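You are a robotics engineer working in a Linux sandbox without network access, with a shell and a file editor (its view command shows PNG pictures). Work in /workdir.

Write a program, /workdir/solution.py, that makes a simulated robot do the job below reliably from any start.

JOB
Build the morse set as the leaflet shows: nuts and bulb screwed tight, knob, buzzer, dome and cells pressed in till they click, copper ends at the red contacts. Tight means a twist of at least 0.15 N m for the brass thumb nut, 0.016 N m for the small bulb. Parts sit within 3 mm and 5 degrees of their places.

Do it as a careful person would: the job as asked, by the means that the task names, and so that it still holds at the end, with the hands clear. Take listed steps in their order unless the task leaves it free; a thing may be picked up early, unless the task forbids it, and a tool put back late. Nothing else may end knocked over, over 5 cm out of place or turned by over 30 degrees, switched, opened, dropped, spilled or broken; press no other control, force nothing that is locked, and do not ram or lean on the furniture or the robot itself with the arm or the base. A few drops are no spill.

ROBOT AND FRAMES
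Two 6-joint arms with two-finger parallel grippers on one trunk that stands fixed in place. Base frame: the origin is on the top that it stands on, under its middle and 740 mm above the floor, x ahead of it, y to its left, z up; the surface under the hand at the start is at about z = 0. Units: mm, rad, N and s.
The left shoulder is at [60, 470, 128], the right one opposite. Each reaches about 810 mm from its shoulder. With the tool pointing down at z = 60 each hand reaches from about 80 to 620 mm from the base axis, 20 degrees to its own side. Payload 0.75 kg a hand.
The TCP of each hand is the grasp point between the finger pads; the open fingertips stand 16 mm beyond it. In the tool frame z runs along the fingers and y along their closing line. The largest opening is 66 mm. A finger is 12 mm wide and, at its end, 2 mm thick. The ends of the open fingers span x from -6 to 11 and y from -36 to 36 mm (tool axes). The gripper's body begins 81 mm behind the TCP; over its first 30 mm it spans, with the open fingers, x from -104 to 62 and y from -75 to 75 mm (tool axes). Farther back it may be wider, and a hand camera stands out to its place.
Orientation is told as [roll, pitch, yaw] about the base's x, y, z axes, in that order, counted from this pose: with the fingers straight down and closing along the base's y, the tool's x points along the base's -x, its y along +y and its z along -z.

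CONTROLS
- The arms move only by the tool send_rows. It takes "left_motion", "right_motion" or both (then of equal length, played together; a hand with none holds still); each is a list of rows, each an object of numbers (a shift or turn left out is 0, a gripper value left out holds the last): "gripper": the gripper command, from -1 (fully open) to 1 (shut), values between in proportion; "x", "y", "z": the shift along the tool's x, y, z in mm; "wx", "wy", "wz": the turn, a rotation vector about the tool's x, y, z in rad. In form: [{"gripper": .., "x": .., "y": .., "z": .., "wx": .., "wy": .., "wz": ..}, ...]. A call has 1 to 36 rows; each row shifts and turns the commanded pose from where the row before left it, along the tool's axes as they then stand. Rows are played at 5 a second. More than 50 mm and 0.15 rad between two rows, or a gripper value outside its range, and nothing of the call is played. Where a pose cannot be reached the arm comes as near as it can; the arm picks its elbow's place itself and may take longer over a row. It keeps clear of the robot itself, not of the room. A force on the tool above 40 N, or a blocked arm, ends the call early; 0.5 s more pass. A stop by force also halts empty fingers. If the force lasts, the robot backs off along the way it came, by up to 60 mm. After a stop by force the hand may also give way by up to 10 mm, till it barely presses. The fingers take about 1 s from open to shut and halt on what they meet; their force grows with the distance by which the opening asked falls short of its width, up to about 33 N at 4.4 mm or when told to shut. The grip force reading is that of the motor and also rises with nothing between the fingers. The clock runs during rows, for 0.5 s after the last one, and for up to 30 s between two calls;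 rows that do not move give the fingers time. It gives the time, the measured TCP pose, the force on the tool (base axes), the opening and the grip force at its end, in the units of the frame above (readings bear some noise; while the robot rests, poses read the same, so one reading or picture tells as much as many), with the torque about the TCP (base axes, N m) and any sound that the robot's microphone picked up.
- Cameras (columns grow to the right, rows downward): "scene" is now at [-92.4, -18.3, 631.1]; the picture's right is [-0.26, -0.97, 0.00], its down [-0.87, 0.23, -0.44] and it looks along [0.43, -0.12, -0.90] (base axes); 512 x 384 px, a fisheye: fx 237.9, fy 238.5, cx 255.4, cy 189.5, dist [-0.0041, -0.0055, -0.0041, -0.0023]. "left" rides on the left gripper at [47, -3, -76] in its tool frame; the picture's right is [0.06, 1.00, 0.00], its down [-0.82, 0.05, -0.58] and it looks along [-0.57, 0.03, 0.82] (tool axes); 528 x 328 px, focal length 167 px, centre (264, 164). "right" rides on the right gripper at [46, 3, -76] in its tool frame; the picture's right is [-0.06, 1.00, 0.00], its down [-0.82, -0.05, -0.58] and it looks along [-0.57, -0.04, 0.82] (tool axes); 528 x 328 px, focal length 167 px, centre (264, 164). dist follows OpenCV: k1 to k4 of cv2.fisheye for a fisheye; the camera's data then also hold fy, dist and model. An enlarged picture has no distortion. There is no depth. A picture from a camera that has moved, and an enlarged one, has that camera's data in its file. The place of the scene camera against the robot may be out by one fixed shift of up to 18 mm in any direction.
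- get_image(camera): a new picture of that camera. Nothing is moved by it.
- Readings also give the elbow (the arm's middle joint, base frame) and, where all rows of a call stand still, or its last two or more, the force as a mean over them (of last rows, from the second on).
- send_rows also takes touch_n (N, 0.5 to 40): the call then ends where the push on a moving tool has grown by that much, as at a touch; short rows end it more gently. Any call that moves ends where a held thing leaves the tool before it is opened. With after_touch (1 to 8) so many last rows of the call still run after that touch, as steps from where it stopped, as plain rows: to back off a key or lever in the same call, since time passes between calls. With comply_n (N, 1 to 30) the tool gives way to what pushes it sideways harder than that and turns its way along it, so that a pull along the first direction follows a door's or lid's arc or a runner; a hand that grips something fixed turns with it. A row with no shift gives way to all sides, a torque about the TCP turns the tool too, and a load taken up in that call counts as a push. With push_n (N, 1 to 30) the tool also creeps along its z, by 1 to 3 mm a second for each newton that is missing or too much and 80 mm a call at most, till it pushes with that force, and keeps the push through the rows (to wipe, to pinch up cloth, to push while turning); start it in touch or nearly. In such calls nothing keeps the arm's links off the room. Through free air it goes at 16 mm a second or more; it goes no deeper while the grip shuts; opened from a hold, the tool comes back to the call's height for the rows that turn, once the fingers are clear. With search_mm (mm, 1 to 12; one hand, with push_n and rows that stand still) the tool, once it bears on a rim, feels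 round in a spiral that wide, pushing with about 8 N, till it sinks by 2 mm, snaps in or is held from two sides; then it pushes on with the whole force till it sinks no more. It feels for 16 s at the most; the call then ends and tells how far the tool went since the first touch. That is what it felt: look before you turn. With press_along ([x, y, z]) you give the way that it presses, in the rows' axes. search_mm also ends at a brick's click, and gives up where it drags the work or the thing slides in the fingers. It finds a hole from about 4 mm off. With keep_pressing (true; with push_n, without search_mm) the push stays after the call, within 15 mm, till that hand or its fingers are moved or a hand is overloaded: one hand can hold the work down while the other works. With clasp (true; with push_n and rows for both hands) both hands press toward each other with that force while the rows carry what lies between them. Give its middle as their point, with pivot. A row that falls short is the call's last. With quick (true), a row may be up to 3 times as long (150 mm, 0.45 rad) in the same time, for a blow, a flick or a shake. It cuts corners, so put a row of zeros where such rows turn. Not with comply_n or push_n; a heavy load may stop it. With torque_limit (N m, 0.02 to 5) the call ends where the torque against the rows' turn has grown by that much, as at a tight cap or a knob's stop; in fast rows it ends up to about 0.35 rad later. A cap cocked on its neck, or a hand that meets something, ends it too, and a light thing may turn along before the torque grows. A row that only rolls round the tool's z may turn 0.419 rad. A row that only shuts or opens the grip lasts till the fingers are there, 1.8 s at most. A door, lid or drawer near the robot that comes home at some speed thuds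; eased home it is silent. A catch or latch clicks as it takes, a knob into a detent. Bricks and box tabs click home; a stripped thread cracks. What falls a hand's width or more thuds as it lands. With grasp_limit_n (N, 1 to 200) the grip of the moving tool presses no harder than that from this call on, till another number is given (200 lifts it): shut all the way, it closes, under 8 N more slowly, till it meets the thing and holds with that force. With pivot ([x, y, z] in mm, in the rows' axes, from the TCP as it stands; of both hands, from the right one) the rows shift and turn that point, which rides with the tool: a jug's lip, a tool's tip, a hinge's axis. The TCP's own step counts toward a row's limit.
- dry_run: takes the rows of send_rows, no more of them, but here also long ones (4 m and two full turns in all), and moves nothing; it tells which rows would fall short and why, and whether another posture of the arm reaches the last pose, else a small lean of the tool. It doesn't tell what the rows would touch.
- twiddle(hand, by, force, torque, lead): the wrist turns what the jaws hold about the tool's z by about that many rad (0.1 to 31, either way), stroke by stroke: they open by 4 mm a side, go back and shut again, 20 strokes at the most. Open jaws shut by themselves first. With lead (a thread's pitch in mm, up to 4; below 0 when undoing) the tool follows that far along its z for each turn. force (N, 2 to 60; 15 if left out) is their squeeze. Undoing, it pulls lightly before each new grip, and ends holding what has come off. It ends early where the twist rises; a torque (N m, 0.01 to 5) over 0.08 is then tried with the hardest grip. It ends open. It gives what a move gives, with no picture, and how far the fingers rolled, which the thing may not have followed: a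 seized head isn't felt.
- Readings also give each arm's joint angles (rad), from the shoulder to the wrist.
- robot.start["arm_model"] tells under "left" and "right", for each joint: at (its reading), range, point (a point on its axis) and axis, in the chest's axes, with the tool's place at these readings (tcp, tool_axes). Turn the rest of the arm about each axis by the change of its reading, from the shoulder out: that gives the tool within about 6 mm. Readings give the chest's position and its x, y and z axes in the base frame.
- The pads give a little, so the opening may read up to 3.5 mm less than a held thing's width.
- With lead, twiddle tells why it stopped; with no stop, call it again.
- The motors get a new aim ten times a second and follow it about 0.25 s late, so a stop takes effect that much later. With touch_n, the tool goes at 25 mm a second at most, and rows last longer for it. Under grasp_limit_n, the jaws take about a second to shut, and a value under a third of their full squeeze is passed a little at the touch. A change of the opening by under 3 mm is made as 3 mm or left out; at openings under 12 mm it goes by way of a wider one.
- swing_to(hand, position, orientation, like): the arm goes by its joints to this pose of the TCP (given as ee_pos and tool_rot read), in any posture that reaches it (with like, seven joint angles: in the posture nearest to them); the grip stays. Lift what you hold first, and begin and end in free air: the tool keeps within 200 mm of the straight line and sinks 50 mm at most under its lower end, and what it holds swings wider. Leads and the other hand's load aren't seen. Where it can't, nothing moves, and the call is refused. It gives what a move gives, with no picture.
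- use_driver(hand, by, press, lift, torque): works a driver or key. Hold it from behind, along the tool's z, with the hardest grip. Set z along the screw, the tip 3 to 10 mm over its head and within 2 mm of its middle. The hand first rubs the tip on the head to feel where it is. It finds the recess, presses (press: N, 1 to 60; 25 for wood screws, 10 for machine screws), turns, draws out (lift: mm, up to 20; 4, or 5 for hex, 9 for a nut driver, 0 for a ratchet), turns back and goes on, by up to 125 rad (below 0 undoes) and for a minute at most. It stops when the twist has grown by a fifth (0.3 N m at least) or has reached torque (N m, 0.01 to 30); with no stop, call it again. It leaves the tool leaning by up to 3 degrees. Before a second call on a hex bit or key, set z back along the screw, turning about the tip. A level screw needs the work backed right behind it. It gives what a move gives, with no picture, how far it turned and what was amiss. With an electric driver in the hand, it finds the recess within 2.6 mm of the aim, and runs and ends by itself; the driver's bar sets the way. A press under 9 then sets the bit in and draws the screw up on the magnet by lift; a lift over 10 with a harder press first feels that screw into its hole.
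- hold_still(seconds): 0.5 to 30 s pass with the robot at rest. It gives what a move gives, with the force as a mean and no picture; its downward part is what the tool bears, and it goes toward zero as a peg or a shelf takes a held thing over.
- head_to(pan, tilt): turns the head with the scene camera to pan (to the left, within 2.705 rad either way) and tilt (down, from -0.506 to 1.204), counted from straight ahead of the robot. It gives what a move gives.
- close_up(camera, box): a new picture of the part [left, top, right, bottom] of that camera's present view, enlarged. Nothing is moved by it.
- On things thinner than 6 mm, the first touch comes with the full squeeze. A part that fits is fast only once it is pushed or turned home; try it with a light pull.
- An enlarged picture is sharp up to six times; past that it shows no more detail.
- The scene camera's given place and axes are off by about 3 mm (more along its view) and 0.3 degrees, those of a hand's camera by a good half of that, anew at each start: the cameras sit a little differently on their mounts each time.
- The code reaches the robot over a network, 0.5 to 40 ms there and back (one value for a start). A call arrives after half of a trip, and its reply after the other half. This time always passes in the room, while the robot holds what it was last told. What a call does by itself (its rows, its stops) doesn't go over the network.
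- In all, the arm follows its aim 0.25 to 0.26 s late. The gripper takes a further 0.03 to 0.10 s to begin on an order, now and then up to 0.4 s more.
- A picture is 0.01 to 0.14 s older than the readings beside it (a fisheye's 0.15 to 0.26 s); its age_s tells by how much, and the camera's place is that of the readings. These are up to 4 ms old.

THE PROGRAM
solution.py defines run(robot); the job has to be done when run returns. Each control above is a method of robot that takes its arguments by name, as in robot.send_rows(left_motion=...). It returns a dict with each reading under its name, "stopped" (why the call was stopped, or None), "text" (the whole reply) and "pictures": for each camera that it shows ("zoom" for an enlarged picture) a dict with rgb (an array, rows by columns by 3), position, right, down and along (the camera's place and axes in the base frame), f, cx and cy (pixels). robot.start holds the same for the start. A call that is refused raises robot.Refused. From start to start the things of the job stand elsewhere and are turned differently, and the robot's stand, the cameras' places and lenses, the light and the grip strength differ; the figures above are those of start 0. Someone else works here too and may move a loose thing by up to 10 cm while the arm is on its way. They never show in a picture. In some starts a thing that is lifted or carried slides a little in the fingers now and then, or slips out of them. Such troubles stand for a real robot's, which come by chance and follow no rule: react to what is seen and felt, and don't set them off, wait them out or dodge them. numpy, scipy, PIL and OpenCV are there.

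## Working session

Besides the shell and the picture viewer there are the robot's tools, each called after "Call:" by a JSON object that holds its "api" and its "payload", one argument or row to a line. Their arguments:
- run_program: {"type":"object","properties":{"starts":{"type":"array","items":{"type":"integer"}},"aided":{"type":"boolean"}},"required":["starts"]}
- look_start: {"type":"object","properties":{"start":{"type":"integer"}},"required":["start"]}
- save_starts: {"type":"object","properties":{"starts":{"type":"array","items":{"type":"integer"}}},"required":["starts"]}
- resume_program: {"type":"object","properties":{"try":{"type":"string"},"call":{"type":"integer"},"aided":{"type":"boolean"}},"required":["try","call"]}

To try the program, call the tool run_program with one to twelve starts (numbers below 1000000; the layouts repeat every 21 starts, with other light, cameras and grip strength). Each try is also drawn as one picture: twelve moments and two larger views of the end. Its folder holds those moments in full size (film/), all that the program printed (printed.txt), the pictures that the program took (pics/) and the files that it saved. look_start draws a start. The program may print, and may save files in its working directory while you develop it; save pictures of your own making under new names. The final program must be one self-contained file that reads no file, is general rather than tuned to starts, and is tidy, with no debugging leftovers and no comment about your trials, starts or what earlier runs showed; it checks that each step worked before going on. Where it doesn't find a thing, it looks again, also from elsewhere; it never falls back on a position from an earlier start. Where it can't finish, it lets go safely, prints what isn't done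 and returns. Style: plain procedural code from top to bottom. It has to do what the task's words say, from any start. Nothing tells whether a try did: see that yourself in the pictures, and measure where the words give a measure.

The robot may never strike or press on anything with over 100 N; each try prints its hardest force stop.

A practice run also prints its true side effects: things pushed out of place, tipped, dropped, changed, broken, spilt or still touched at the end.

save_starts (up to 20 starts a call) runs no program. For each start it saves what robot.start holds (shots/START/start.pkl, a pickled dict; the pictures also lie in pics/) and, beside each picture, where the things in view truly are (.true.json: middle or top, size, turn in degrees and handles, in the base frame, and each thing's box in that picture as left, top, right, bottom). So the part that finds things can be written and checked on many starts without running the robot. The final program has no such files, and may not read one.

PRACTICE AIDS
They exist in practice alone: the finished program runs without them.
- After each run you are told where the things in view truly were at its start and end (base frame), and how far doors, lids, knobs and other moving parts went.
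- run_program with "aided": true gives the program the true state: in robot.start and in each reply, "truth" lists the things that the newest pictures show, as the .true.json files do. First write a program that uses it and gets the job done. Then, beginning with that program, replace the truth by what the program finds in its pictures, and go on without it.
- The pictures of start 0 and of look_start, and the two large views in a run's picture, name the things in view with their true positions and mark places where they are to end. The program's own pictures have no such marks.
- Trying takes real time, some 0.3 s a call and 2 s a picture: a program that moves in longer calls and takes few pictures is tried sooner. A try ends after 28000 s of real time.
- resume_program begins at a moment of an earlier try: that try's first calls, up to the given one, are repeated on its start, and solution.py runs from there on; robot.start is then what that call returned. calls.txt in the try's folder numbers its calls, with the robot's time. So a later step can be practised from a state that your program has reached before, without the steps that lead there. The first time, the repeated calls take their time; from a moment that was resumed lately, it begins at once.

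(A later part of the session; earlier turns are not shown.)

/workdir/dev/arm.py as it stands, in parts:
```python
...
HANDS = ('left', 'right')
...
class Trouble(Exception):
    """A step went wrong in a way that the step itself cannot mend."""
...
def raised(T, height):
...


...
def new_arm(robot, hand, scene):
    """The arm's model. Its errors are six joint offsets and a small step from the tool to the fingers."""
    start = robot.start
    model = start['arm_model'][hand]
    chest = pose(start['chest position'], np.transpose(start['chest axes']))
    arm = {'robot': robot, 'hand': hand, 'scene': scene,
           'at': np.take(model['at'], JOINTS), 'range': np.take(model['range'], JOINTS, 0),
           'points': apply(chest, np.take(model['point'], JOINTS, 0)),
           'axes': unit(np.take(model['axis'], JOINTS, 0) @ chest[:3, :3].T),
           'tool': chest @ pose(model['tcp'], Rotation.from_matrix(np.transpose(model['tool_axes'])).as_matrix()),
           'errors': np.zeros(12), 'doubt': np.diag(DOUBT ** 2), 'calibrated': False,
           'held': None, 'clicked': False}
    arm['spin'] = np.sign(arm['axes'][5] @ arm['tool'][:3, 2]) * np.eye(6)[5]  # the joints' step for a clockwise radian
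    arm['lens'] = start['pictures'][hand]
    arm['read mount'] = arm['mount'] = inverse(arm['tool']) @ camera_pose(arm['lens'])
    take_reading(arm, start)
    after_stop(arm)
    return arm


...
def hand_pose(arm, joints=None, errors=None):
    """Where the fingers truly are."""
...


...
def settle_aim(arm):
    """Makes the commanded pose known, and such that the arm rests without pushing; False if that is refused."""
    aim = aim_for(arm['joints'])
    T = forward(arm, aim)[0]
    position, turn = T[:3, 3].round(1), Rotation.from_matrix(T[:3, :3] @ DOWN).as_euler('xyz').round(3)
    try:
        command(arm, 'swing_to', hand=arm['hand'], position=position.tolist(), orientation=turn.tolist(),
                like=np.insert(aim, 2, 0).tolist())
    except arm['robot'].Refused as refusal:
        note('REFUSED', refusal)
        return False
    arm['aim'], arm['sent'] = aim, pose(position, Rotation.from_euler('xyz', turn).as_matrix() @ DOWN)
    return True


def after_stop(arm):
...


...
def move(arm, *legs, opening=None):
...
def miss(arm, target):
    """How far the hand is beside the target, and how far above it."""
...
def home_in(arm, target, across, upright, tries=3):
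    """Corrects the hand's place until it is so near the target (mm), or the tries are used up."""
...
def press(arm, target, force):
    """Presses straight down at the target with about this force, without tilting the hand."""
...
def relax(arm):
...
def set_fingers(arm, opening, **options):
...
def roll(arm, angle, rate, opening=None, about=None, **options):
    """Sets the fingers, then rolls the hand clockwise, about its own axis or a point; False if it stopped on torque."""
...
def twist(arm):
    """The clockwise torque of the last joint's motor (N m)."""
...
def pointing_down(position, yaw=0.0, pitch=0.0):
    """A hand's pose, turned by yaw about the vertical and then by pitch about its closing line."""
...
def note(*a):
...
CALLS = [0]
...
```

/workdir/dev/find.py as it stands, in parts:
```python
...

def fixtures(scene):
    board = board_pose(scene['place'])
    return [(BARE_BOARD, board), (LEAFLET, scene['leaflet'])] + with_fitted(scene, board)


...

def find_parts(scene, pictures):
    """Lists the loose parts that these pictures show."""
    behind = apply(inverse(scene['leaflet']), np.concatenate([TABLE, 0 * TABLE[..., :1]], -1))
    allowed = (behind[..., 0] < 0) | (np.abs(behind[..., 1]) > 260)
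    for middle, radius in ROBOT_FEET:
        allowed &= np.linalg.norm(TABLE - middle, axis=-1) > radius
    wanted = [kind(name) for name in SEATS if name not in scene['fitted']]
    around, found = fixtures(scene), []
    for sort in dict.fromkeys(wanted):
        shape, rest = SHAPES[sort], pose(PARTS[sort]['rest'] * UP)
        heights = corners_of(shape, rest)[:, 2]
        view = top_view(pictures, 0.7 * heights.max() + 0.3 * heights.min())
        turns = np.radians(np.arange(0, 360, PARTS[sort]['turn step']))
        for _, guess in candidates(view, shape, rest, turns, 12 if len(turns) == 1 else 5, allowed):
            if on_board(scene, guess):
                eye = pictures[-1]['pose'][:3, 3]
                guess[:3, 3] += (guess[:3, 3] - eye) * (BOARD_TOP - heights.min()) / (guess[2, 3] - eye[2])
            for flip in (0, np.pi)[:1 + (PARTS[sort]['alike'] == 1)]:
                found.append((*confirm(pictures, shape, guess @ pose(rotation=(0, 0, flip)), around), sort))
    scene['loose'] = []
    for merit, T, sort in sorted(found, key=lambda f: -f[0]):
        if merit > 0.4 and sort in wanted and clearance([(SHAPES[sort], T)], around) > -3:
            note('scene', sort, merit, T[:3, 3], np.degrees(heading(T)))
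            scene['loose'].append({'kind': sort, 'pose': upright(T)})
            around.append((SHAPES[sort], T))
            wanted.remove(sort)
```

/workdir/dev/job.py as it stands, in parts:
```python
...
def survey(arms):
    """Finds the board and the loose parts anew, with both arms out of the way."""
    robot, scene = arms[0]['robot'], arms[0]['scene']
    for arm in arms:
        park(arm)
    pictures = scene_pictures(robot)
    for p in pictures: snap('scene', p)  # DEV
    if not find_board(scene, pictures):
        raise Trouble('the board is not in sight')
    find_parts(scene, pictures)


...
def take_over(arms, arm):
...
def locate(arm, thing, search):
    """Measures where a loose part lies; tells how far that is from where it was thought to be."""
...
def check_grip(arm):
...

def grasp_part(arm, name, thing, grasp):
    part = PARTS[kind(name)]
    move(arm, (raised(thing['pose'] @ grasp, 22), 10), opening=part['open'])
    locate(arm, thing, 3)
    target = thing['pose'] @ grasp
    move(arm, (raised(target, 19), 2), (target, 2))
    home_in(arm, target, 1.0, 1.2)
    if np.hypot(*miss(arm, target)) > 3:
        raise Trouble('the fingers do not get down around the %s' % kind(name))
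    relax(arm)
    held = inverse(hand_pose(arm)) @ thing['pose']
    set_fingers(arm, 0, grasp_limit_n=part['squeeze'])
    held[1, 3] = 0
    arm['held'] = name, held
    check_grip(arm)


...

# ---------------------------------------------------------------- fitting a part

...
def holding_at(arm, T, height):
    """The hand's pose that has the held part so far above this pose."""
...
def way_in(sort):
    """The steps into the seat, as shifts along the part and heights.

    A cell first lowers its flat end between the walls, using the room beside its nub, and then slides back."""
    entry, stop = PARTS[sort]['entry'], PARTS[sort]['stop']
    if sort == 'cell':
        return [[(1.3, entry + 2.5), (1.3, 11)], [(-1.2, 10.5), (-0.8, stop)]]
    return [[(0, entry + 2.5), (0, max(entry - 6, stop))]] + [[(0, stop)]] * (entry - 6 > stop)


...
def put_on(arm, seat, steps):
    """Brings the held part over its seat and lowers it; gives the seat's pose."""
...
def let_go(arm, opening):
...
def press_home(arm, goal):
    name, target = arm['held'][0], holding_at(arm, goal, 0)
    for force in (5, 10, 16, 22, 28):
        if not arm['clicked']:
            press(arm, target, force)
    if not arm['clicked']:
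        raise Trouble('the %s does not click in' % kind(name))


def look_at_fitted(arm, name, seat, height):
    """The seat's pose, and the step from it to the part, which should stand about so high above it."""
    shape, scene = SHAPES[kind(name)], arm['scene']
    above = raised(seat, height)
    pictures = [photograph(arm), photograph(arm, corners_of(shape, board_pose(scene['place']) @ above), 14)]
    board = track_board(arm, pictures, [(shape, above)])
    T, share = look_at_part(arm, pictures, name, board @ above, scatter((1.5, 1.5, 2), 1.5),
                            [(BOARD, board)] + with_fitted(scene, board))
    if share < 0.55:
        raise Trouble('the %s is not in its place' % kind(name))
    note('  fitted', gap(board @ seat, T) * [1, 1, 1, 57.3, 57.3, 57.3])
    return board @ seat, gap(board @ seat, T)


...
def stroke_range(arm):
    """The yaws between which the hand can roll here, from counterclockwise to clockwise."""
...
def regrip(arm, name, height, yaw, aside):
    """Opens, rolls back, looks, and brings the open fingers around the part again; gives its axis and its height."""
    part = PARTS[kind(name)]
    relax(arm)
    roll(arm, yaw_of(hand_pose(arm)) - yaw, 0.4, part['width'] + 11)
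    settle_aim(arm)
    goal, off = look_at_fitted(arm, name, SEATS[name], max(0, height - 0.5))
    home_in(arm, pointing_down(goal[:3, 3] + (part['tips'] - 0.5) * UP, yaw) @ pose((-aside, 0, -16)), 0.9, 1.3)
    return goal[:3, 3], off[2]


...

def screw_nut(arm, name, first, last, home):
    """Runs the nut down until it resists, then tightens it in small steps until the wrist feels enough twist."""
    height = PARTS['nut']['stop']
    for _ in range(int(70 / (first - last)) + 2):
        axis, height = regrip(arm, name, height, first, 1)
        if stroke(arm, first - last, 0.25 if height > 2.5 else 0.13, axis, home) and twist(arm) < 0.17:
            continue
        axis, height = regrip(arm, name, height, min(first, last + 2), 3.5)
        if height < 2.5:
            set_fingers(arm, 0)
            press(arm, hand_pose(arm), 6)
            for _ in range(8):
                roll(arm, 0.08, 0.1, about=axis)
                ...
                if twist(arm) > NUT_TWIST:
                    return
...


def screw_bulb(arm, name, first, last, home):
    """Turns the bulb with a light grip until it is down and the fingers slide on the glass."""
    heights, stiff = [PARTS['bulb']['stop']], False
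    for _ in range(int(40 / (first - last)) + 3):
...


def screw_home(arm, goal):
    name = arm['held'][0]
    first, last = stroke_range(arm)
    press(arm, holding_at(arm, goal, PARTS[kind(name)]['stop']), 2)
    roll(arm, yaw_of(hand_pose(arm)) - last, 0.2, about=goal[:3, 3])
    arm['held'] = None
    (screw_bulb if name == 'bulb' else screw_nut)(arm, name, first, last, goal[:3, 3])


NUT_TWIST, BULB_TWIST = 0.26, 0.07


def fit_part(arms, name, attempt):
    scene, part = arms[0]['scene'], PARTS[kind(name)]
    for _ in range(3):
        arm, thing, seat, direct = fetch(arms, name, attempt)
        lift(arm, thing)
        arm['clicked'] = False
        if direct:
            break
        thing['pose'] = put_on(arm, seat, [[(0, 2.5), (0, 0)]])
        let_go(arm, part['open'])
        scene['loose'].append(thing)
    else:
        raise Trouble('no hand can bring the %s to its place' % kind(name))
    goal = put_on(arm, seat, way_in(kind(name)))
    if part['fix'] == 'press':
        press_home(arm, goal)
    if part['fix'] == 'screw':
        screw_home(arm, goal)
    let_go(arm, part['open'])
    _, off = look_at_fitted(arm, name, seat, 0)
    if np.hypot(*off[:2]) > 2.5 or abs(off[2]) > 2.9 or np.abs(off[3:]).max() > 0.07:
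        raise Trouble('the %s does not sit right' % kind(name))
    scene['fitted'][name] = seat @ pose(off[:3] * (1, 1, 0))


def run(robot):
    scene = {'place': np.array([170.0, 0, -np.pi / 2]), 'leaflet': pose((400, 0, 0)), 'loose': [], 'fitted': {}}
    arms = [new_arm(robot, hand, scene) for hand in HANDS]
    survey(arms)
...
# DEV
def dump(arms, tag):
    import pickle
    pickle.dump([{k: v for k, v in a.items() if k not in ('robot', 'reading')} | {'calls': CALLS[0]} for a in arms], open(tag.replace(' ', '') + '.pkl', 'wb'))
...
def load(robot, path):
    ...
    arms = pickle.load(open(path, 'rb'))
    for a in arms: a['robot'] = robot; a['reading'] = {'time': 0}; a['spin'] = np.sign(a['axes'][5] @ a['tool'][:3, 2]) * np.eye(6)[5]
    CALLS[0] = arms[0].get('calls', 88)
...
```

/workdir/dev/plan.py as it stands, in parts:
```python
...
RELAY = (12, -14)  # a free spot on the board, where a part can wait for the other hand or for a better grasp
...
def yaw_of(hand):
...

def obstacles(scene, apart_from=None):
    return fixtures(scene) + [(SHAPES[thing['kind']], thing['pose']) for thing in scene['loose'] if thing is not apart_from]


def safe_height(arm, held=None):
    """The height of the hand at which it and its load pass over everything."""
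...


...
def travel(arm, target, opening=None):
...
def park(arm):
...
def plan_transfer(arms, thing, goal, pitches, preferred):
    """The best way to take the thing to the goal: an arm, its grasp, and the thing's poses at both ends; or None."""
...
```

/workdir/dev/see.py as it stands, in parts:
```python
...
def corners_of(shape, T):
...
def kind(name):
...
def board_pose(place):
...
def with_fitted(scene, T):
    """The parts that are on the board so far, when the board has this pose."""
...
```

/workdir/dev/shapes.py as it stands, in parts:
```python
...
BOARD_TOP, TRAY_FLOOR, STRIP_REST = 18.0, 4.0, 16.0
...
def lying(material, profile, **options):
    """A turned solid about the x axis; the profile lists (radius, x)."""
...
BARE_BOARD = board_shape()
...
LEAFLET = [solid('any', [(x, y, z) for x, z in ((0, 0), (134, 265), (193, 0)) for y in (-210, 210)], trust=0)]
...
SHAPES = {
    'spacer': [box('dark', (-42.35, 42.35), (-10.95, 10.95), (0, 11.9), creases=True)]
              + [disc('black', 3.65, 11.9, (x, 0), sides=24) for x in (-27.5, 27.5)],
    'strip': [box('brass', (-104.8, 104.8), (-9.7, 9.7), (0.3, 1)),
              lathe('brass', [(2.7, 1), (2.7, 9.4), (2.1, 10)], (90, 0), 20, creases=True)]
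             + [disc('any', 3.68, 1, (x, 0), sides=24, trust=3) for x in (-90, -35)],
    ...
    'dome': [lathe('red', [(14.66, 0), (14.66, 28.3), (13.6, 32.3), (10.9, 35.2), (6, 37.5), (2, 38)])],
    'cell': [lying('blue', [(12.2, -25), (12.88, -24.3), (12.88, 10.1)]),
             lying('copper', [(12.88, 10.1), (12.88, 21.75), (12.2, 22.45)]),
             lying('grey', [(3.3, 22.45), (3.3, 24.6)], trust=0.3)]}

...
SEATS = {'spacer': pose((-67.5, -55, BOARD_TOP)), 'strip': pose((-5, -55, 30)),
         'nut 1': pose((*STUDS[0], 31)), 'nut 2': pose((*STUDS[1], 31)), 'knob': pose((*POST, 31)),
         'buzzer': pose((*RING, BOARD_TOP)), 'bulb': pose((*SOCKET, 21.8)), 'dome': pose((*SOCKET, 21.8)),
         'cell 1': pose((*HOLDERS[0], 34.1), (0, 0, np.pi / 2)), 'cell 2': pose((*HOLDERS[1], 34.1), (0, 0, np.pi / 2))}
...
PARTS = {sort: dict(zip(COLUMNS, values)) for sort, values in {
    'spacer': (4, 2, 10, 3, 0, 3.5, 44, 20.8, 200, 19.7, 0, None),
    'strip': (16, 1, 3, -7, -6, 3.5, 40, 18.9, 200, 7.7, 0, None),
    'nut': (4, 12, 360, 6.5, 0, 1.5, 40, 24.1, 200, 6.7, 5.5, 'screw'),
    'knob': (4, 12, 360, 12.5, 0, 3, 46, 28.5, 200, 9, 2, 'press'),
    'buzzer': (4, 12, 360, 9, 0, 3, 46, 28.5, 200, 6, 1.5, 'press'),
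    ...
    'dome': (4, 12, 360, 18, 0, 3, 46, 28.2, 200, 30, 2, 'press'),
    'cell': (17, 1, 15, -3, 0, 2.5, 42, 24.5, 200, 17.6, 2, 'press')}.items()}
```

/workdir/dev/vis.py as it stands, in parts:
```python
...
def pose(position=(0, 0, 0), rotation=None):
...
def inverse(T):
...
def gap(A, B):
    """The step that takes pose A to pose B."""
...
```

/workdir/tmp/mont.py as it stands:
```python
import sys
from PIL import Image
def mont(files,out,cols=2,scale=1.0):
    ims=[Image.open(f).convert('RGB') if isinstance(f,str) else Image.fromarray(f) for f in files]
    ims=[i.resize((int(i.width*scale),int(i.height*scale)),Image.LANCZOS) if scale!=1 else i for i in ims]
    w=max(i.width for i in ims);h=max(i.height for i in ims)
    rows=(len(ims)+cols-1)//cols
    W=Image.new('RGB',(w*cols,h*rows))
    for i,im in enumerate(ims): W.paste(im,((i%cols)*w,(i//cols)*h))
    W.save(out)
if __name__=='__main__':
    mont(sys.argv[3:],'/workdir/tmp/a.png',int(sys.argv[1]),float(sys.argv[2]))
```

```bash
cd /workdir
python - <<'E'
s=open('dev/shapes.py').read()
s=s.replace("""    'cell': [lying('blue', [(12.2, -25), (12.88, -24.3), (12.88, 10.1)]),
             lying('copper', [(12.88, 10.1), (12.88, 21.75), (12.2, 22.45)]),
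             lying('grey', [(3.3, 22.45), (3.3, 24.6)], trust=0.3)]}""","""    'cell': [lying('blue', [(12.2, -24.4), (12.88, -23.7), (12.88, 10.7)]),
             lying('copper', [(12.88, 10.7), (12.88, 22.35), (12.2, 23.05)]),
             lying('grey', [(3.3, 23.05), (3.3, 25.2)], trust=0.3)]}""")
s=s.replace("24.5, 200, 17.6, 2, 'press')}.items()}","24.5, 200, 17.6, 8.5, 'press')}.items()}\nNUT_TWIST, BULB_TWIST = 0.26, 0.07  # the wrist's twist (N m), its own friction included, that shows them to be tight")
open('dev/shapes.py','w').write(s)

s=open('dev/arm.py').read()
s=s.replace("'held': None, 'clicked': False}","'held': None, 'errand': None, 'clicked': False}")
open('dev/arm.py','w').write(s)

s=open('dev/find.py').read()
s=s.replace('''def find_parts(scene, pictures):
    """Lists the loose parts that these pictures show."""''','''def find_parts(scene, pictures, wanted):
    """Adds to the loose parts those of the wanted kinds that these pictures show."""''')
s=s.replace("""    wanted = [kind(name) for name in SEATS if name not in scene['fitted']]
    around, found = fixtures(scene), []
""","""    around, found, wanted = obstacles(scene), [], list(wanted)
""")
s=s.replace("    scene['loose'] = []\n    for merit","    for merit")
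s=s.replace('''def fixtures(scene):
    board = board_pose(scene['place'])
    return [(BARE_BOARD, board), (LEAFLET, scene['leaflet'])] + with_fitted(scene, board)
''','''def obstacles(scene, apart_from=None):
    board = board_pose(scene['place'])
    return ([(BARE_BOARD, board), (LEAFLET, scene['leaflet'])] + with_fitted(scene, board)
            + [(SHAPES[thing['kind']], thing['pose']) for thing in scene['loose'] if thing is not apart_from])
''')
open('dev/find.py','w').write(s)
s=open('dev/plan.py').read()
a=s.index("def obstacles("); b=s.index("def safe_height")
s=s[:a]+s[b:]
open('dev/plan.py','w').write(s)

s=open('dev/job.py').read()
s=s.replace("""    find_parts(scene, pictures)
""","""    wanted = [name for name in SEATS if name not in scene['fitted']][any(arm['held'] for arm in arms):]
    scene['loose'] = []
    find_parts(scene, pictures, map(kind, wanted))
""")
a=s.index("def grasp_part("); b=s.index("# ---------------------------------------------------------------- fitting a part")
s=s[:a]+'''def close_on(arm, name, T, grasp):
    """Lowers the open fingers around the part that lies at this pose, and shuts them."""
    target = T @ grasp
    move(arm, (raised(target, 19), 2), (target, 2))
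    home_in(arm, target, 1.0, 1.2)
    if np.hypot(*miss(arm, target)) > 3:
        raise Trouble('the fingers do not get down around the %s' % kind(name))
    relax(arm)
    held = inverse(hand_pose(arm)) @ T
    set_fingers(arm, 0, grasp_limit_n=PARTS[kind(name)]['squeeze'])
    held[1, 3] = 0
    arm['held'] = name, held
    check_grip(arm)


def plan_errand(arms, name, thing, attempt):
    """Chooses an arm and a grasp that take the thing to its seat, or else to the relay spot."""
    board = board_pose(arms[0]['scene']['place'])
    spot = pose((*RELAY, BOARD_TOP - corners_of(SHAPES[kind(name)], np.eye(4))[:, 2].min()), SEATS[name][:3, :3])
    for seat, pitches in ((SEATS[name], [0]), (spot, (0, -0.3, 0.3, -0.55, 0.55))):
        plan = plan_transfer(arms, thing, board @ seat, pitches, 1.1 * attempt)
        if plan:
            arm, grasp, thing['pose'], goal = plan
            note('PLAN', name, arm['hand'], 'direct' if seat is not spot else 'relay', np.degrees([yaw_of(thing['pose'] @ grasp), yaw_of(goal @ grasp)]))
            return arm, {'thing': thing, 'grasp': grasp, 'seat': inverse(board) @ goal, 'direct': seat is not spot,
                         'setbacks': 0}
    raise Trouble('no hand can take the %s where it lies' % kind(name))


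def fetch(arms, name, attempt):
    """Picks up a loose part of this kind; gives the arm that holds it."""
    scene = arms[0]['scene']
    things = [thing for thing in scene['loose'] if thing['kind'] == kind(name)]
    if not things:
        raise Trouble('no %s is in sight' % kind(name))
    thing = min(things, key=lambda t: np.linalg.norm(t['pose'][:2, 3] - scene['place'][:2]))
    for _ in range(4):
        arm, errand = plan_errand(arms, name, thing, attempt)
        take_over(arms, arm)
        travel(arm, raised(thing['pose'] @ errand['grasp'], 55), 66)
        if locate(arm, thing, 25) < 12:
            break
    else:
        raise Trouble('the %s does not stay put' % kind(name))
    move(arm, (raised(thing['pose'] @ errand['grasp'], 22), 10), opening=PARTS[kind(name)]['open'])
    locate(arm, thing, 3)
    close_on(arm, name, thing['pose'], errand['grasp'])
    scene['loose'] = [other for other in scene['loose'] if other is not thing]
    arm['errand'], arm['clicked'], here = errand, False, hand_pose(arm)
    move(arm, (raised(here, 18), 2.5), (raised(here, max(30, safe_height(arm) - here[2, 3])), 10))
    check_grip(arm)
    return arm


'''+s[b:]
s=s.replace("return [[(1.3, entry + 2.5), (1.3, 11)], [(-1.2, 10.5), (-0.8, stop)]]","return [[(1, entry + 2.5), (1, 12)], [(-0.4, 11.5), (0, stop)]]")
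s=s.replace("""    if not arm['clicked']:
        raise Trouble('the %s does not click in' % kind(name))""","""    if not arm['clicked']:
        arm['held'] = None
        raise Trouble('the %s does not click in' % kind(name))""")
s=s.replace("""def screw_nut(arm, name, first, last, home):
    \"\"\"Runs the nut down until it resists, then tightens it in small steps until the wrist feels enough twist.\"\"\"
    height = PARTS['nut']['stop']
""","""def screw_nut(arm, name, height, first, last, home):
    \"\"\"Runs the nut down until it resists, then tightens it in small steps until the wrist feels enough twist.\"\"\"
""")
s=s.replace("def screw_bulb(arm, name, first, last, home):","def screw_bulb(arm, name, height, first, last, home):").replace("heights, stiff = [PARTS['bulb']['stop']], False","heights, stiff = [height], False")
a=s.index("def screw_home("); b=s.index("# DEV\ndef dump")
s=s[:a]+'''def screw_home(arm, goal):
    name, held = arm['held']
    height = (hand_pose(arm) @ held - goal)[2, 3]
    first, last = stroke_range(arm)
    if height > 3:
        press(arm, holding_at(arm, goal, min(height, PARTS[kind(name)]['stop'])), 2)
        roll(arm, yaw_of(hand_pose(arm)) - last, 0.2, about=goal[:3, 3])
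    arm['held'] = None
    (screw_bulb if name == 'bulb' else screw_nut)(arm, name, height, first, last, goal[:3, 3])


# ---------------------------------------------------------------- the job


def retake(arm, name):
    """Takes hold of a part again that was left on its seat; gives the seat's pose, or None if it is not there."""
    part, errand = PARTS[kind(name)], arm['errand']
    above = raised(board_pose(arm['scene']['place']) @ errand['seat'] @ errand['grasp'], part['stop'] + 22)
    travel(arm, above, part['open'])
    for height in (0, part['stop']):
        goal, off = look_at_fitted(arm, name, errand['seat'], height)
        if off is not None and np.hypot(*off[:2]) < 2.5 and np.abs(off[3:]).max() < 0.07:
            close_on(arm, name, goal @ pose(off[:3]), errand['grasp'])
            return goal
    arm['errand'] = None
    return None


def bring(arms, name, attempt):
    """Gets the part onto its seat, by way of the relay spot if need be; gives the arm that holds it, and the seat."""
    for arm in arms:
        if arm['errand'] and arm['errand']['direct'] and not arm['held']:
            goal = retake(arm, name)
            if goal is not None:
                return arm, goal
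    for _ in range(4):
        arm = next((arm for arm in arms if arm['held']), None) or fetch(arms, name, attempt)
        errand = arm['errand']
        if errand['direct']:
            return arm, put_on(arm, errand['seat'], way_in(kind(name)))
        errand['thing']['pose'] = put_on(arm, errand['seat'], [[(0, 2.5), (0, 0)]])
        let_go(arm, PARTS[kind(name)]['open'])
        arm['scene']['loose'].append(errand['thing'])
        arm['errand'] = None
    raise Trouble('no hand can bring the %s to its place' % kind(name))


def fit_part(arms, name, attempt):
    part = PARTS[kind(name)]
    arm, goal = bring(arms, name, attempt)
    if part['fix'] == 'press':
        press_home(arm, goal)
    if part['fix'] == 'screw':
        screw_home(arm, goal)
    let_go(arm, part['open'])
    seat = arm['errand']['seat']
    _, off = look_at_fitted(arm, name, seat, 0)
    if off is None or np.hypot(*off[:2]) > 2.5 or abs(off[2]) > 2.9 or np.abs(off[3:]).max() > 0.07:
        raise Trouble('the %s does not sit right' % kind(name))
    arm['scene']['fitted'][name], arm['errand'] = seat @ pose(off[:3] * (1, 1, 0)), None


def put_back(arm):
    """Lays the held part down where it was taken from."""
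    name, source = arm['held'][0], arm['errand']['thing']['pose']
    travel(arm, holding_at(arm, source, 20))
    move(arm, (holding_at(arm, source, 0), 2))
    let_go(arm, PARTS[kind(name)]['open'])
    arm['errand'] = None


def back_off(arms, patience):
    """Frees the hands after a trouble. A held part stays in the fingers, unless it has had too many setbacks."""
    for arm in arms:
        after_stop(arm)
        if arm['held'] and abs(arm['width'] - PARTS[kind(arm['held'][0])]['width']) > 3:
            arm['held'] = None
        if arm['held']:
            arm['errand']['setbacks'] += 1
            if arm['errand']['setbacks'] > patience:
                put_back(arm)
        elif hand_pose(arm)[2, 3] < safe_height(arm):
            let_go(arm, min(66, arm['width'] + 14))


def run(robot):
    scene = {'place': np.array([170.0, 0, -np.pi / 2]), 'leaflet': pose((400, 0, 0)), 'loose': [], 'fitted': {}}
    arms = [new_arm(robot, hand, scene) for hand in HANDS]
    build(arms)


def build(arms):
    scene = arms[0]['scene']
    for name in SEATS:
        if name in scene['fitted']: continue  # DEV
        dump(arms, name)  # DEV
        for attempt in range(ATTEMPTS):
            try:
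                if attempt:
                    back_off(arms, 2)
                if attempt or not scene['loose']:
                    survey(arms)
                fit_part(arms, name, attempt)
                break
            except Trouble as trouble:
                print('%s: %s' % (name, trouble))
                note('TROUBLE', name, trouble, 'call', CALLS[0])
        else:
            break
    finish(arms)


ATTEMPTS = 4


def finish(arms):
    """Lets go, takes the hands away, and tells what is left to do."""
    try:
        back_off(arms, 0)
        for arm in arms:
            park(arm)
    except Trouble as trouble:
        print('The hands are not parked: %s' % trouble)
    left = [name for name in SEATS if name not in arms[0]['scene']['fitted']]
    print('Not done: ' + ', '.join(left) if left else 'The morse set is built.')


'''+s[b:]
s=s.replace('''    """The seat's pose, and the step from it to the part, which should stand about so high above it."""''','''    """The seat's pose, and the step from it to the part (None if unseen), which should stand so high above it."""''')
s=s.replace("""    if share < 0.55:
        raise Trouble('the %s is not in its place' % kind(name))
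    note('  fitted', gap(board @ seat, T) * [1, 1, 1, 57.3, 57.3, 57.3])
    return board @ seat, gap(board @ seat, T)
""","""    note('  fitted', gap(board @ seat, T) * [1, 1, 1, 57.3, 57.3, 57.3])
    return board @ seat, gap(board @ seat, T) if share > 0.55 else None
""")
s=s.replace("""    home_in(arm, pointing_down(goal[:3, 3] + (part['tips']""","""    if off is None:
        raise Trouble('the %s is not in its place' % kind(name))
    home_in(arm, pointing_down(goal[:3, 3] + (part['tips']""")
s=s.replace("a['spin'] = np.sign(a['axes'][5] @ a['tool'][:3, 2]) * np.eye(6)[5]","a.setdefault('errand', None)")
open('dev/job.py','w').write(s)
E
cat > dev/build.py <<'E'
"""python dev/build.py [dev]: writes /workdir/solution.py from the modules (dev: keeps logging)."""
import re, sys
dev = 'dev' in sys.argv[1:]
HEAD = open('/workdir/dev/head.txt').read()
out = []
for name in 'vis shapes arm see find plan job'.split():
    text = open('/workdir/dev/%s.py' % name).read()
    text = re.sub(r'^from (vis|shapes|arm|see|find|plan) import \*\n', '', text, flags=re.M)
    if not dev:
        text = re.sub(r'^# DEV\n.*?^# END\n?', '', text, flags=re.M | re.S)
        text = re.sub(r'^.*# DEV\n', '', text, flags=re.M)
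        text = re.sub(r'^ *(note|snap|trace)\(.*\n', '', text, flags=re.M)
        text = text.replace('Refused as refusal:\n        return', 'Refused:\n        return')
    out.append(text.strip('\n'))
text = HEAD + '\n\n\n'.join(out) + '\n'
compile(text, 'solution.py', 'exec')
open('/workdir/solution.py', 'w').write(text)
print(len(text.split('\n')), 'lines')
E
cat > dev/head.txt <<'E'
"""Builds the morse set in the leaflet's order.

The head's camera finds the board and the parts; the hands' cameras measure them closely by fitting edge models.
Every part is picked up, sighted over its seat, lowered, pressed or screwed home, and checked."""
E
cat > tmp/res.sh <<'E'
#!/bin/bash
# res.sh RUNDIR_PREFIX STEP: dev build that resumes from the dump before STEP
d=$(ls -d /workdir/runs/$1*|head -1)
python /workdir/dev/build.py dev >/dev/null
cat >> /workdir/solution.py <<EOT
def run(robot):
    build(load(robot,'$d/$2.pkl'))
EOT
grep "STEP" $d/log.txt | tr -d ' ' | grep "STEP$2"
E
cat > tmp/sum.sh <<'E'
#!/bin/bash
# sum.sh RUN: one block per start with steps, plans and troubles
for d in /workdir/runs/$1*; do echo "== $(basename $d) $(wc -l < $d/calls.txt) calls"; grep "^PLAN.*relay\|^TROUBLE\|REFUSED\|refused" $d/log.txt | cut -c1-${2:-200}; done
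E
chmod +x tmp/*.sh; python dev/build.py; python dev/build.py dev; python -c "import solution"
```

```text
1472 lines
1545 lines
```

Call:
{"api": "run_program", "payload": {
  "starts": [0,2,3,4]
}}

```text
start 0: the program ran to its end; ended at 203 s after 113 calls; force stops 0; side effects: none; picture: runs/043_start0/film.png
truly, at the start (base frame, mm): morse board middle [176.0, -44.0, 20.0], turned -88.0 degrees; spacer block middle [233.0, 190.0, 10.0], turned 0.0 degrees; brass strip middle [165.0, 265.0, 21.0], turned 0.0 degrees; brass thumb nut middle [153.0, 189.0, 11.0], turned 90.0 degrees; brass thumb nut middle [107.0, 189.0, 11.0], turned 90.0 degrees; round cell middle [225.0, -250.0, 17.0], turned -90.0 degrees; round cell middle [225.0, -320.0, 17.0], turned 90.0 degrees; key knob middle [62.0, 189.0, 15.0], turned 90.0 degrees; buzzer middle [150.0, -245.0, 14.0], turned 90.0 degrees; lamp dome middle [150.0, -325.0, 23.0], turned 90.0 degrees; morse set leaflet middle [437.0, 33.0, 133.0], turned -85.0 degrees; key parts tray middle [165.0, 225.0, 10.0], turned -90.0 degrees; buzzer parts tray middle [175.0, -285.0, 7.0], turned -90.0 degrees; tape measure middle [650.0, -530.0, 33.0], turned -70.0 degrees; offcut bin middle [620.0, -680.0, 63.0], turned -90.0 degrees
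truly, at the end (base frame, mm): morse board middle [176.0, -44.0, 20.0], turned -88.0 degrees; spacer block middle [118.0, 22.0, 24.0], turned -88.0 degrees; brass strip middle [153.0, 227.0, 9.0], turned -6.0 degrees; brass thumb nut middle [153.0, 189.0, 11.0], turned 90.0 degrees; brass thumb nut middle [107.0, 189.0, 11.0], turned 90.0 degrees; round cell middle [225.0, -250.0, 17.0], turned -90.0 degrees; round cell middle [225.0, -320.0, 17.0], turned 90.0 degrees; key knob middle [62.0, 189.0, 15.0], turned 90.0 degrees; buzzer middle [150.0, -245.0, 14.0], turned 90.0 degrees; small bulb middle [105.0, -285.0, 19.0], turned 90.0 degrees; lamp dome middle [150.0, -325.0, 23.0], turned 90.0 degrees; orange t-shirt middle [289.0, 547.0, 31.0], its own corners (two of the hem, then the upper outer ends) [[321.0, 558.0, 9.0], [295.0, 565.0, 1.0], [231.0, 633.0, 1.0], [316.0, 447.0, 2.0]], the middle of its top edge [245.0, 530.0, 2.0], 21% lying open; buzzer parts tray middle [175.0, -285.0, 7.0], turned -90.0 degrees; key parts tray middle [165.0, 225.0, 10.0], turned -90.0 degrees; tape measure middle [650.0, -530.0, 33.0], turned -70.0 degrees; magnifying glass middle [630.0, 560.0, 9.0], turned -65.0 degrees
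strip: stopped in row 8 (left hand): the held thing left the tool; the commanded pose is now the measured one
strip: no hand can take the strip where it lies
strip: no hand can take the strip where it lies
strip: no hand can take the strip where it lies
Not done: strip, nut 1, nut 2, knob, buzzer, bulb, dome, cell 1, cell 2

start 2: the program ran to its end; ended at 545 s after 352 calls; force stops 0; side effects: none; picture: runs/043_start2/film.png
truly, at the start (base frame, mm): morse board middle [159.0, -10.0, 20.0], turned -89.0 degrees; spacer block middle [231.0, 191.0, 10.0], turned 1.0 degrees; brass strip middle [162.0, 265.0, 21.0], turned 1.0 degrees; brass thumb nut middle [151.0, 189.0, 11.0], turned 91.0 degrees; brass thumb nut middle [105.0, 188.0, 11.0], turned 91.0 degrees; round cell middle [227.0, -235.0, 17.0], turned -92.0 degrees; round cell middle [224.0, -305.0, 17.0], turned 88.0 degrees; key knob middle [60.0, 188.0, 15.0], turned 91.0 degrees; buzzer middle [152.0, -227.0, 14.0], turned 88.0 degrees; lamp dome middle [149.0, -307.0, 23.0], turned 88.0 degrees; morse set leaflet middle [435.0, -4.0, 133.0], turned -90.0 degrees; buzzer parts tray middle [176.0, -268.0, 7.0], turned -92.0 degrees; key parts tray middle [163.0, 225.0, 10.0], turned -89.0 degrees; tape measure middle [650.0, -530.0, 33.0], turned -70.0 degrees
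truly, at the end (base frame, mm): morse board middle [158.0, -7.0, 20.0], turned -90.0 degrees; spacer block middle [103.0, 59.0, 24.0], turned -90.0 degrees; brass strip middle [104.0, -3.0, 35.0], turned -90.0 degrees; brass thumb nut middle [102.0, 88.0, 39.0], turned 151.0 degrees; brass thumb nut middle [105.0, 188.0, 11.0], turned 91.0 degrees; round cell middle [227.0, -235.0, 17.0], turned -92.0 degrees; round cell middle [224.0, -305.0, 17.0], turned 88.0 degrees; key knob middle [60.0, 188.0, 15.0], turned 91.0 degrees; buzzer middle [152.0, -227.0, 14.0], turned 88.0 degrees; lamp dome middle [149.0, -307.0, 23.0], turned 88.0 degrees; orange t-shirt middle [289.0, 547.0, 31.0], its own corners (two of the hem, then the upper outer ends) [[321.0, 558.0, 9.0], [295.0, 565.0, 1.0], [231.0, 633.0, 1.0], [316.0, 447.0, 2.0]], the middle of its top edge [245.0, 530.0, 2.0], 21% lying open; buzzer parts tray middle [176.0, -268.0, 7.0], turned -92.0 degrees; key parts tray middle [163.0, 225.0, 10.0], turned -89.0 degrees; tape measure middle [650.0, -530.0, 33.0], turned -70.0 degrees; magnifying glass middle [630.0, 560.0, 9.0], turned -65.0 degrees; offcut bin middle [620.0, -680.0, 63.0], turned -90.0 degrees
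nut 1: the board is not where it was
nut 1: the board is not where it was
nut 1: the board is not where it was
nut 1: the board is not where it was
Not done: nut 1, nut 2, knob, buzzer, bulb, dome, cell 1, cell 2

start 3: the program ran to its end; ended at 765 s after 473 calls; force stops 0; side effects: none; picture: runs/043_start3/film.png
truly, at the start (base frame, mm): morse board middle [158.0, -11.0, 20.0], turned -85.0 degrees; spacer block middle [236.0, 201.0, 10.0], turned 1.0 degrees; brass strip middle [167.0, 275.0, 21.0], turned 1.0 degrees; brass thumb nut middle [156.0, 199.0, 11.0], turned 91.0 degrees; brass thumb nut middle [110.0, 198.0, 11.0], turned 91.0 degrees; round cell middle [227.0, -265.0, 17.0], turned -95.0 degrees; round cell middle [220.0, -335.0, 17.0], turned 85.0 degrees; key knob middle [65.0, 197.0, 15.0], turned 91.0 degrees; buzzer middle [152.0, -253.0, 14.0], turned 85.0 degrees; lamp dome middle [145.0, -333.0, 23.0], turned 85.0 degrees; morse set leaflet middle [448.0, -119.0, 133.0], turned -80.0 degrees; buzzer parts tray middle [174.0, -295.0, 7.0], turned -95.0 degrees; key parts tray middle [167.0, 235.0, 10.0], turned -89.0 degrees; tape measure middle [650.0, -530.0, 33.0], turned -70.0 degrees
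truly, at the end (base frame, mm): morse board middle [157.0, -1.0, 20.0], turned -89.0 degrees; spacer block middle [101.0, 65.0, 24.0], turned -89.0 degrees; brass strip middle [102.0, 2.0, 35.0], turned -89.0 degrees; brass thumb nut middle [100.0, 93.0, 39.0], turned 171.0 degrees; brass thumb nut middle [101.0, 38.0, 39.0], turned 165.0 degrees; round cell middle [227.0, -265.0, 17.0], turned -95.0 degrees; round cell middle [220.0, -335.0, 17.0], turned 85.0 degrees; key knob middle [66.0, 194.0, 15.0], turned 91.0 degrees; buzzer middle [152.0, -253.0, 14.0], turned 85.0 degrees; small bulb middle [104.0, -289.0, 19.0], turned 85.0 degrees; lamp dome middle [145.0, -333.0, 23.0], turned 85.0 degrees; orange t-shirt middle [289.0, 547.0, 31.0], its own corners (two of the hem, then the upper outer ends) [[321.0, 558.0, 9.0], [295.0, 565.0, 1.0], [231.0, 633.0, 1.0], [316.0, 447.0, 2.0]], the middle of its top edge [245.0, 530.0, 2.0], 21% lying open; buzzer parts tray middle [174.0, -295.0, 7.0], turned -95.0 degrees; key parts tray middle [167.0, 235.0, 10.0], turned -89.0 degrees; tape measure middle [650.0, -530.0, 33.0], turned -70.0 degrees; morse set leaflet middle [448.0, -119.0, 133.0], turned -80.0 degrees
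nut 2: the board is not where it was
knob: the board is not where it was
knob: the board is not where it was
knob: the board is not where it was
knob: the board is not where it was
Not done: knob, buzzer, bulb, dome, cell 1, cell 2

start 4: the program ran to its end; ended at 1004 s after 615 calls; force stops 0; side effects: none; picture: runs/043_start4/film.png
truly, at the start (base frame, mm): morse board middle [177.0, -18.0, 20.0], turned -94.0 degrees; spacer block middle [245.0, 194.0, 10.0], turned 1.0 degrees; brass strip middle [175.0, 268.0, 21.0], turned 1.0 degrees; brass thumb nut middle [165.0, 191.0, 11.0], turned 91.0 degrees; brass thumb nut middle [119.0, 191.0, 11.0], turned 91.0 degrees; round cell middle [220.0, -255.0, 17.0], turned -88.0 degrees; round cell middle [222.0, -325.0, 17.0], turned 92.0 degrees; key knob middle [74.0, 190.0, 15.0], turned 91.0 degrees; buzzer middle [145.0, -252.0, 14.0], turned 92.0 degrees; lamp dome middle [147.0, -332.0, 23.0], turned 92.0 degrees; morse set leaflet middle [457.0, -56.0, 133.0], turned -93.0 degrees; key parts tray middle [176.0, 228.0, 10.0], turned -89.0 degrees; buzzer parts tray middle [171.0, -292.0, 7.0], turned -88.0 degrees; tape measure middle [650.0, -530.0, 33.0], turned -70.0 degrees; offcut bin middle [620.0, -680.0, 63.0], turned -90.0 degrees
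truly, at the end (base frame, mm): morse board middle [169.0, -15.0, 20.0], turned -97.0 degrees; spacer block middle [123.0, 58.0, 24.0], turned 83.0 degrees; brass strip middle [114.0, -4.0, 35.0], turned -98.0 degrees; brass thumb nut middle [126.0, 86.0, 39.0], turned 165.0 degrees; brass thumb nut middle [119.0, 31.0, 39.0], turned 150.0 degrees; round cell middle [215.0, 72.0, 34.0], turned -97.0 degrees; round cell middle [208.0, 14.0, 34.0], turned -97.0 degrees; key knob middle [102.0, -93.0, 42.0], turned 90.0 degrees; buzzer middle [206.0, -47.0, 28.0], turned 90.0 degrees; small bulb middle [198.0, -111.0, 37.0], turned 151.0 degrees; lamp dome middle [198.0, -111.0, 41.0], turned 32.0 degrees; orange t-shirt middle [289.0, 547.0, 31.0], its own corners (two of the hem, then the upper outer ends) [[321.0, 558.0, 9.0], [295.0, 565.0, 1.0], [231.0, 633.0, 1.0], [316.0, 447.0, 2.0]], the middle of its top edge [245.0, 530.0, 2.0], 21% lying open; buzzer parts tray middle [171.0, -292.0, 7.0], turned -88.0 degrees; key parts tray middle [176.0, 228.0, 10.0], turned -89.0 degrees; magnifying glass middle [630.0, 560.0, 9.0], turned -65.0 degrees; tape measure middle [650.0, -530.0, 33.0], turned -70.0 degrees
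dome: the arm could not get there
The morse set is built.
```

```bash
cd /workdir; for s in 2 3; do grep "^board\|TROUBLE\|STEP\|snap.*board" runs/043_start$s/log.txt | awk '/^board/{printf "%.2f", $2; next} /snap/{printf "(%s) ", $2; next} {print ""; print}' ; done | cut -c1-700
```

```text
STEP spacer call 2 time 0.8 1.5
0.77(5) 0.81(6) 0.82(7) 0.87(8) 0.94(11) 0.94(14) 0.91(16) 0.91(19) 
STEP strip call 59 time 102.2 11.9
0.92(23) 0.95(26) 0.95(28) 0.94(31) 
STEP nut 1 call 89 time 148.8 11.9
0.92(35) 0.89(38) 0.90(40) 0.87(43) 0.93(45) 0.93(47) 0.91(49) 0.92(51) 0.92(53) 0.92(55) 0.94(57) 0.95(59) 0.95(61) 0.75(63) 0.65(65) 0.65(66) 
TROUBLE nut 1 the board is not where it was call 211
0.90(70) 0.94(72) 0.82(74) 0.69(76) 0.67(77) 
TROUBLE nut 1 the board is not where it was call 257
0.90(81) 0.96(83) 0.77(85) 0.67(87) 0.67(88) 
TROUBLE nut 1 the board is not where it was call 302
0.89(92) 0.92(94) 0.76(96) 0.69(98) 0.70(99) 
TROUBLE nut 1 the board is not where it was call 347

STEP spacer call 2 time 0.8 1.5
0.81(5) 0.81(6) 0.87(7) 0.90(8) 0.89(11) 0.93(14) 0.94(16) 0.86(19) 
STEP strip call 58 time 100.1 11.3
0.91(23) 0.92(26) 0.95(28) 0.88(31) 
STEP nut 1 call 88 time 146.9 11.3
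0.90(35) 0.85(38) 0.90(40) 0.90(43) 0.90(45) 0.91(47) 0.94(49) 0.95(51) 0.92(53) 0.94(55) 0.97(57) 0.92(59) 0.94(61) 0.79(63) 0.76(65) 
STEP nut 2 call 204 time 331.9 11.3
0.83(69) 0.84(72) 0.84(74) 0.83(77) 0.86(79) 0.85(81) 0.85(83) 0.85(85) 0.84(87) 0.82(89) 0.85(91) 0.84(93) 0.81(95) 0.70(97) 0.69(99) 0.69(100) 
TROUBLE nut 2 the board is not where it was call 324
0.81(104) 0.86(106) 0.72(108) 0.71(110) 
STEP knob call 372 time 577.8 523.8
0.71(114) 0.65(117) 0.65(118) 
TROUBLE knob the board is not where it was call 394
0.29(122) 0.66(123) 
TROUBLE knob the board is not where it was call 409
0.26(127) 0.68(128) 
TROUBLE knob the board is not where it was call 424
0.46(134) 0.67(135) 
TROUBLE knob the board is not where it was call 459
```

```bash
cd /workdir; python tmp/mont.py 2 0.95 runs/043_start2/snap/065.jpg runs/043_start2/snap/061.jpg runs/043_start3/snap/117.jpg runs/043_start3/snap/099.jpg; grep -B1 -A1 "snap 6[135] " runs/043_start2/log.txt | cut -c1-150
```

```text
board 0.947 [-0.27, -0.24, -0.45, -0.08, 0.03, -0.03] sd [0.07, 0.16, 0.22, 0.14, 0.15, 0.09]
      snap 61 board
  errors [0.22, 0.32, 0.45, -3.69, 1.02, -2.21] [0.15, 0.21, -0.18] [0.09, 0.11, 0.09] [161.21, -4.21] -88.356
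--
board 0.754 [-0.85, 0.89, -0.14, -0.04, 0.05, -0.49] sd [0.12, 0.21, 0.32, 0.15, 0.15, 0.12]
      snap 63 board
  errors [0.23, 0.31, 0.47, -3.69, 1.01, -2.24] [0.14, 0.16, -0.2] [0.09, 0.11, 0.09] [161.94, -3.42] -88.87
--
board 0.653 [-0.1, -0.18, 0.39, 0.04, -0.08, -0.0] sd [0.09, 0.14, 0.22, 0.14, 0.12, 0.11]
      snap 65 board
board 0.654 [-0.09, -0.21, 0.4, 0.04, -0.09, -0.02] sd [0.09, 0.15, 0.22, 0.14, 0.12, 0.11]
```

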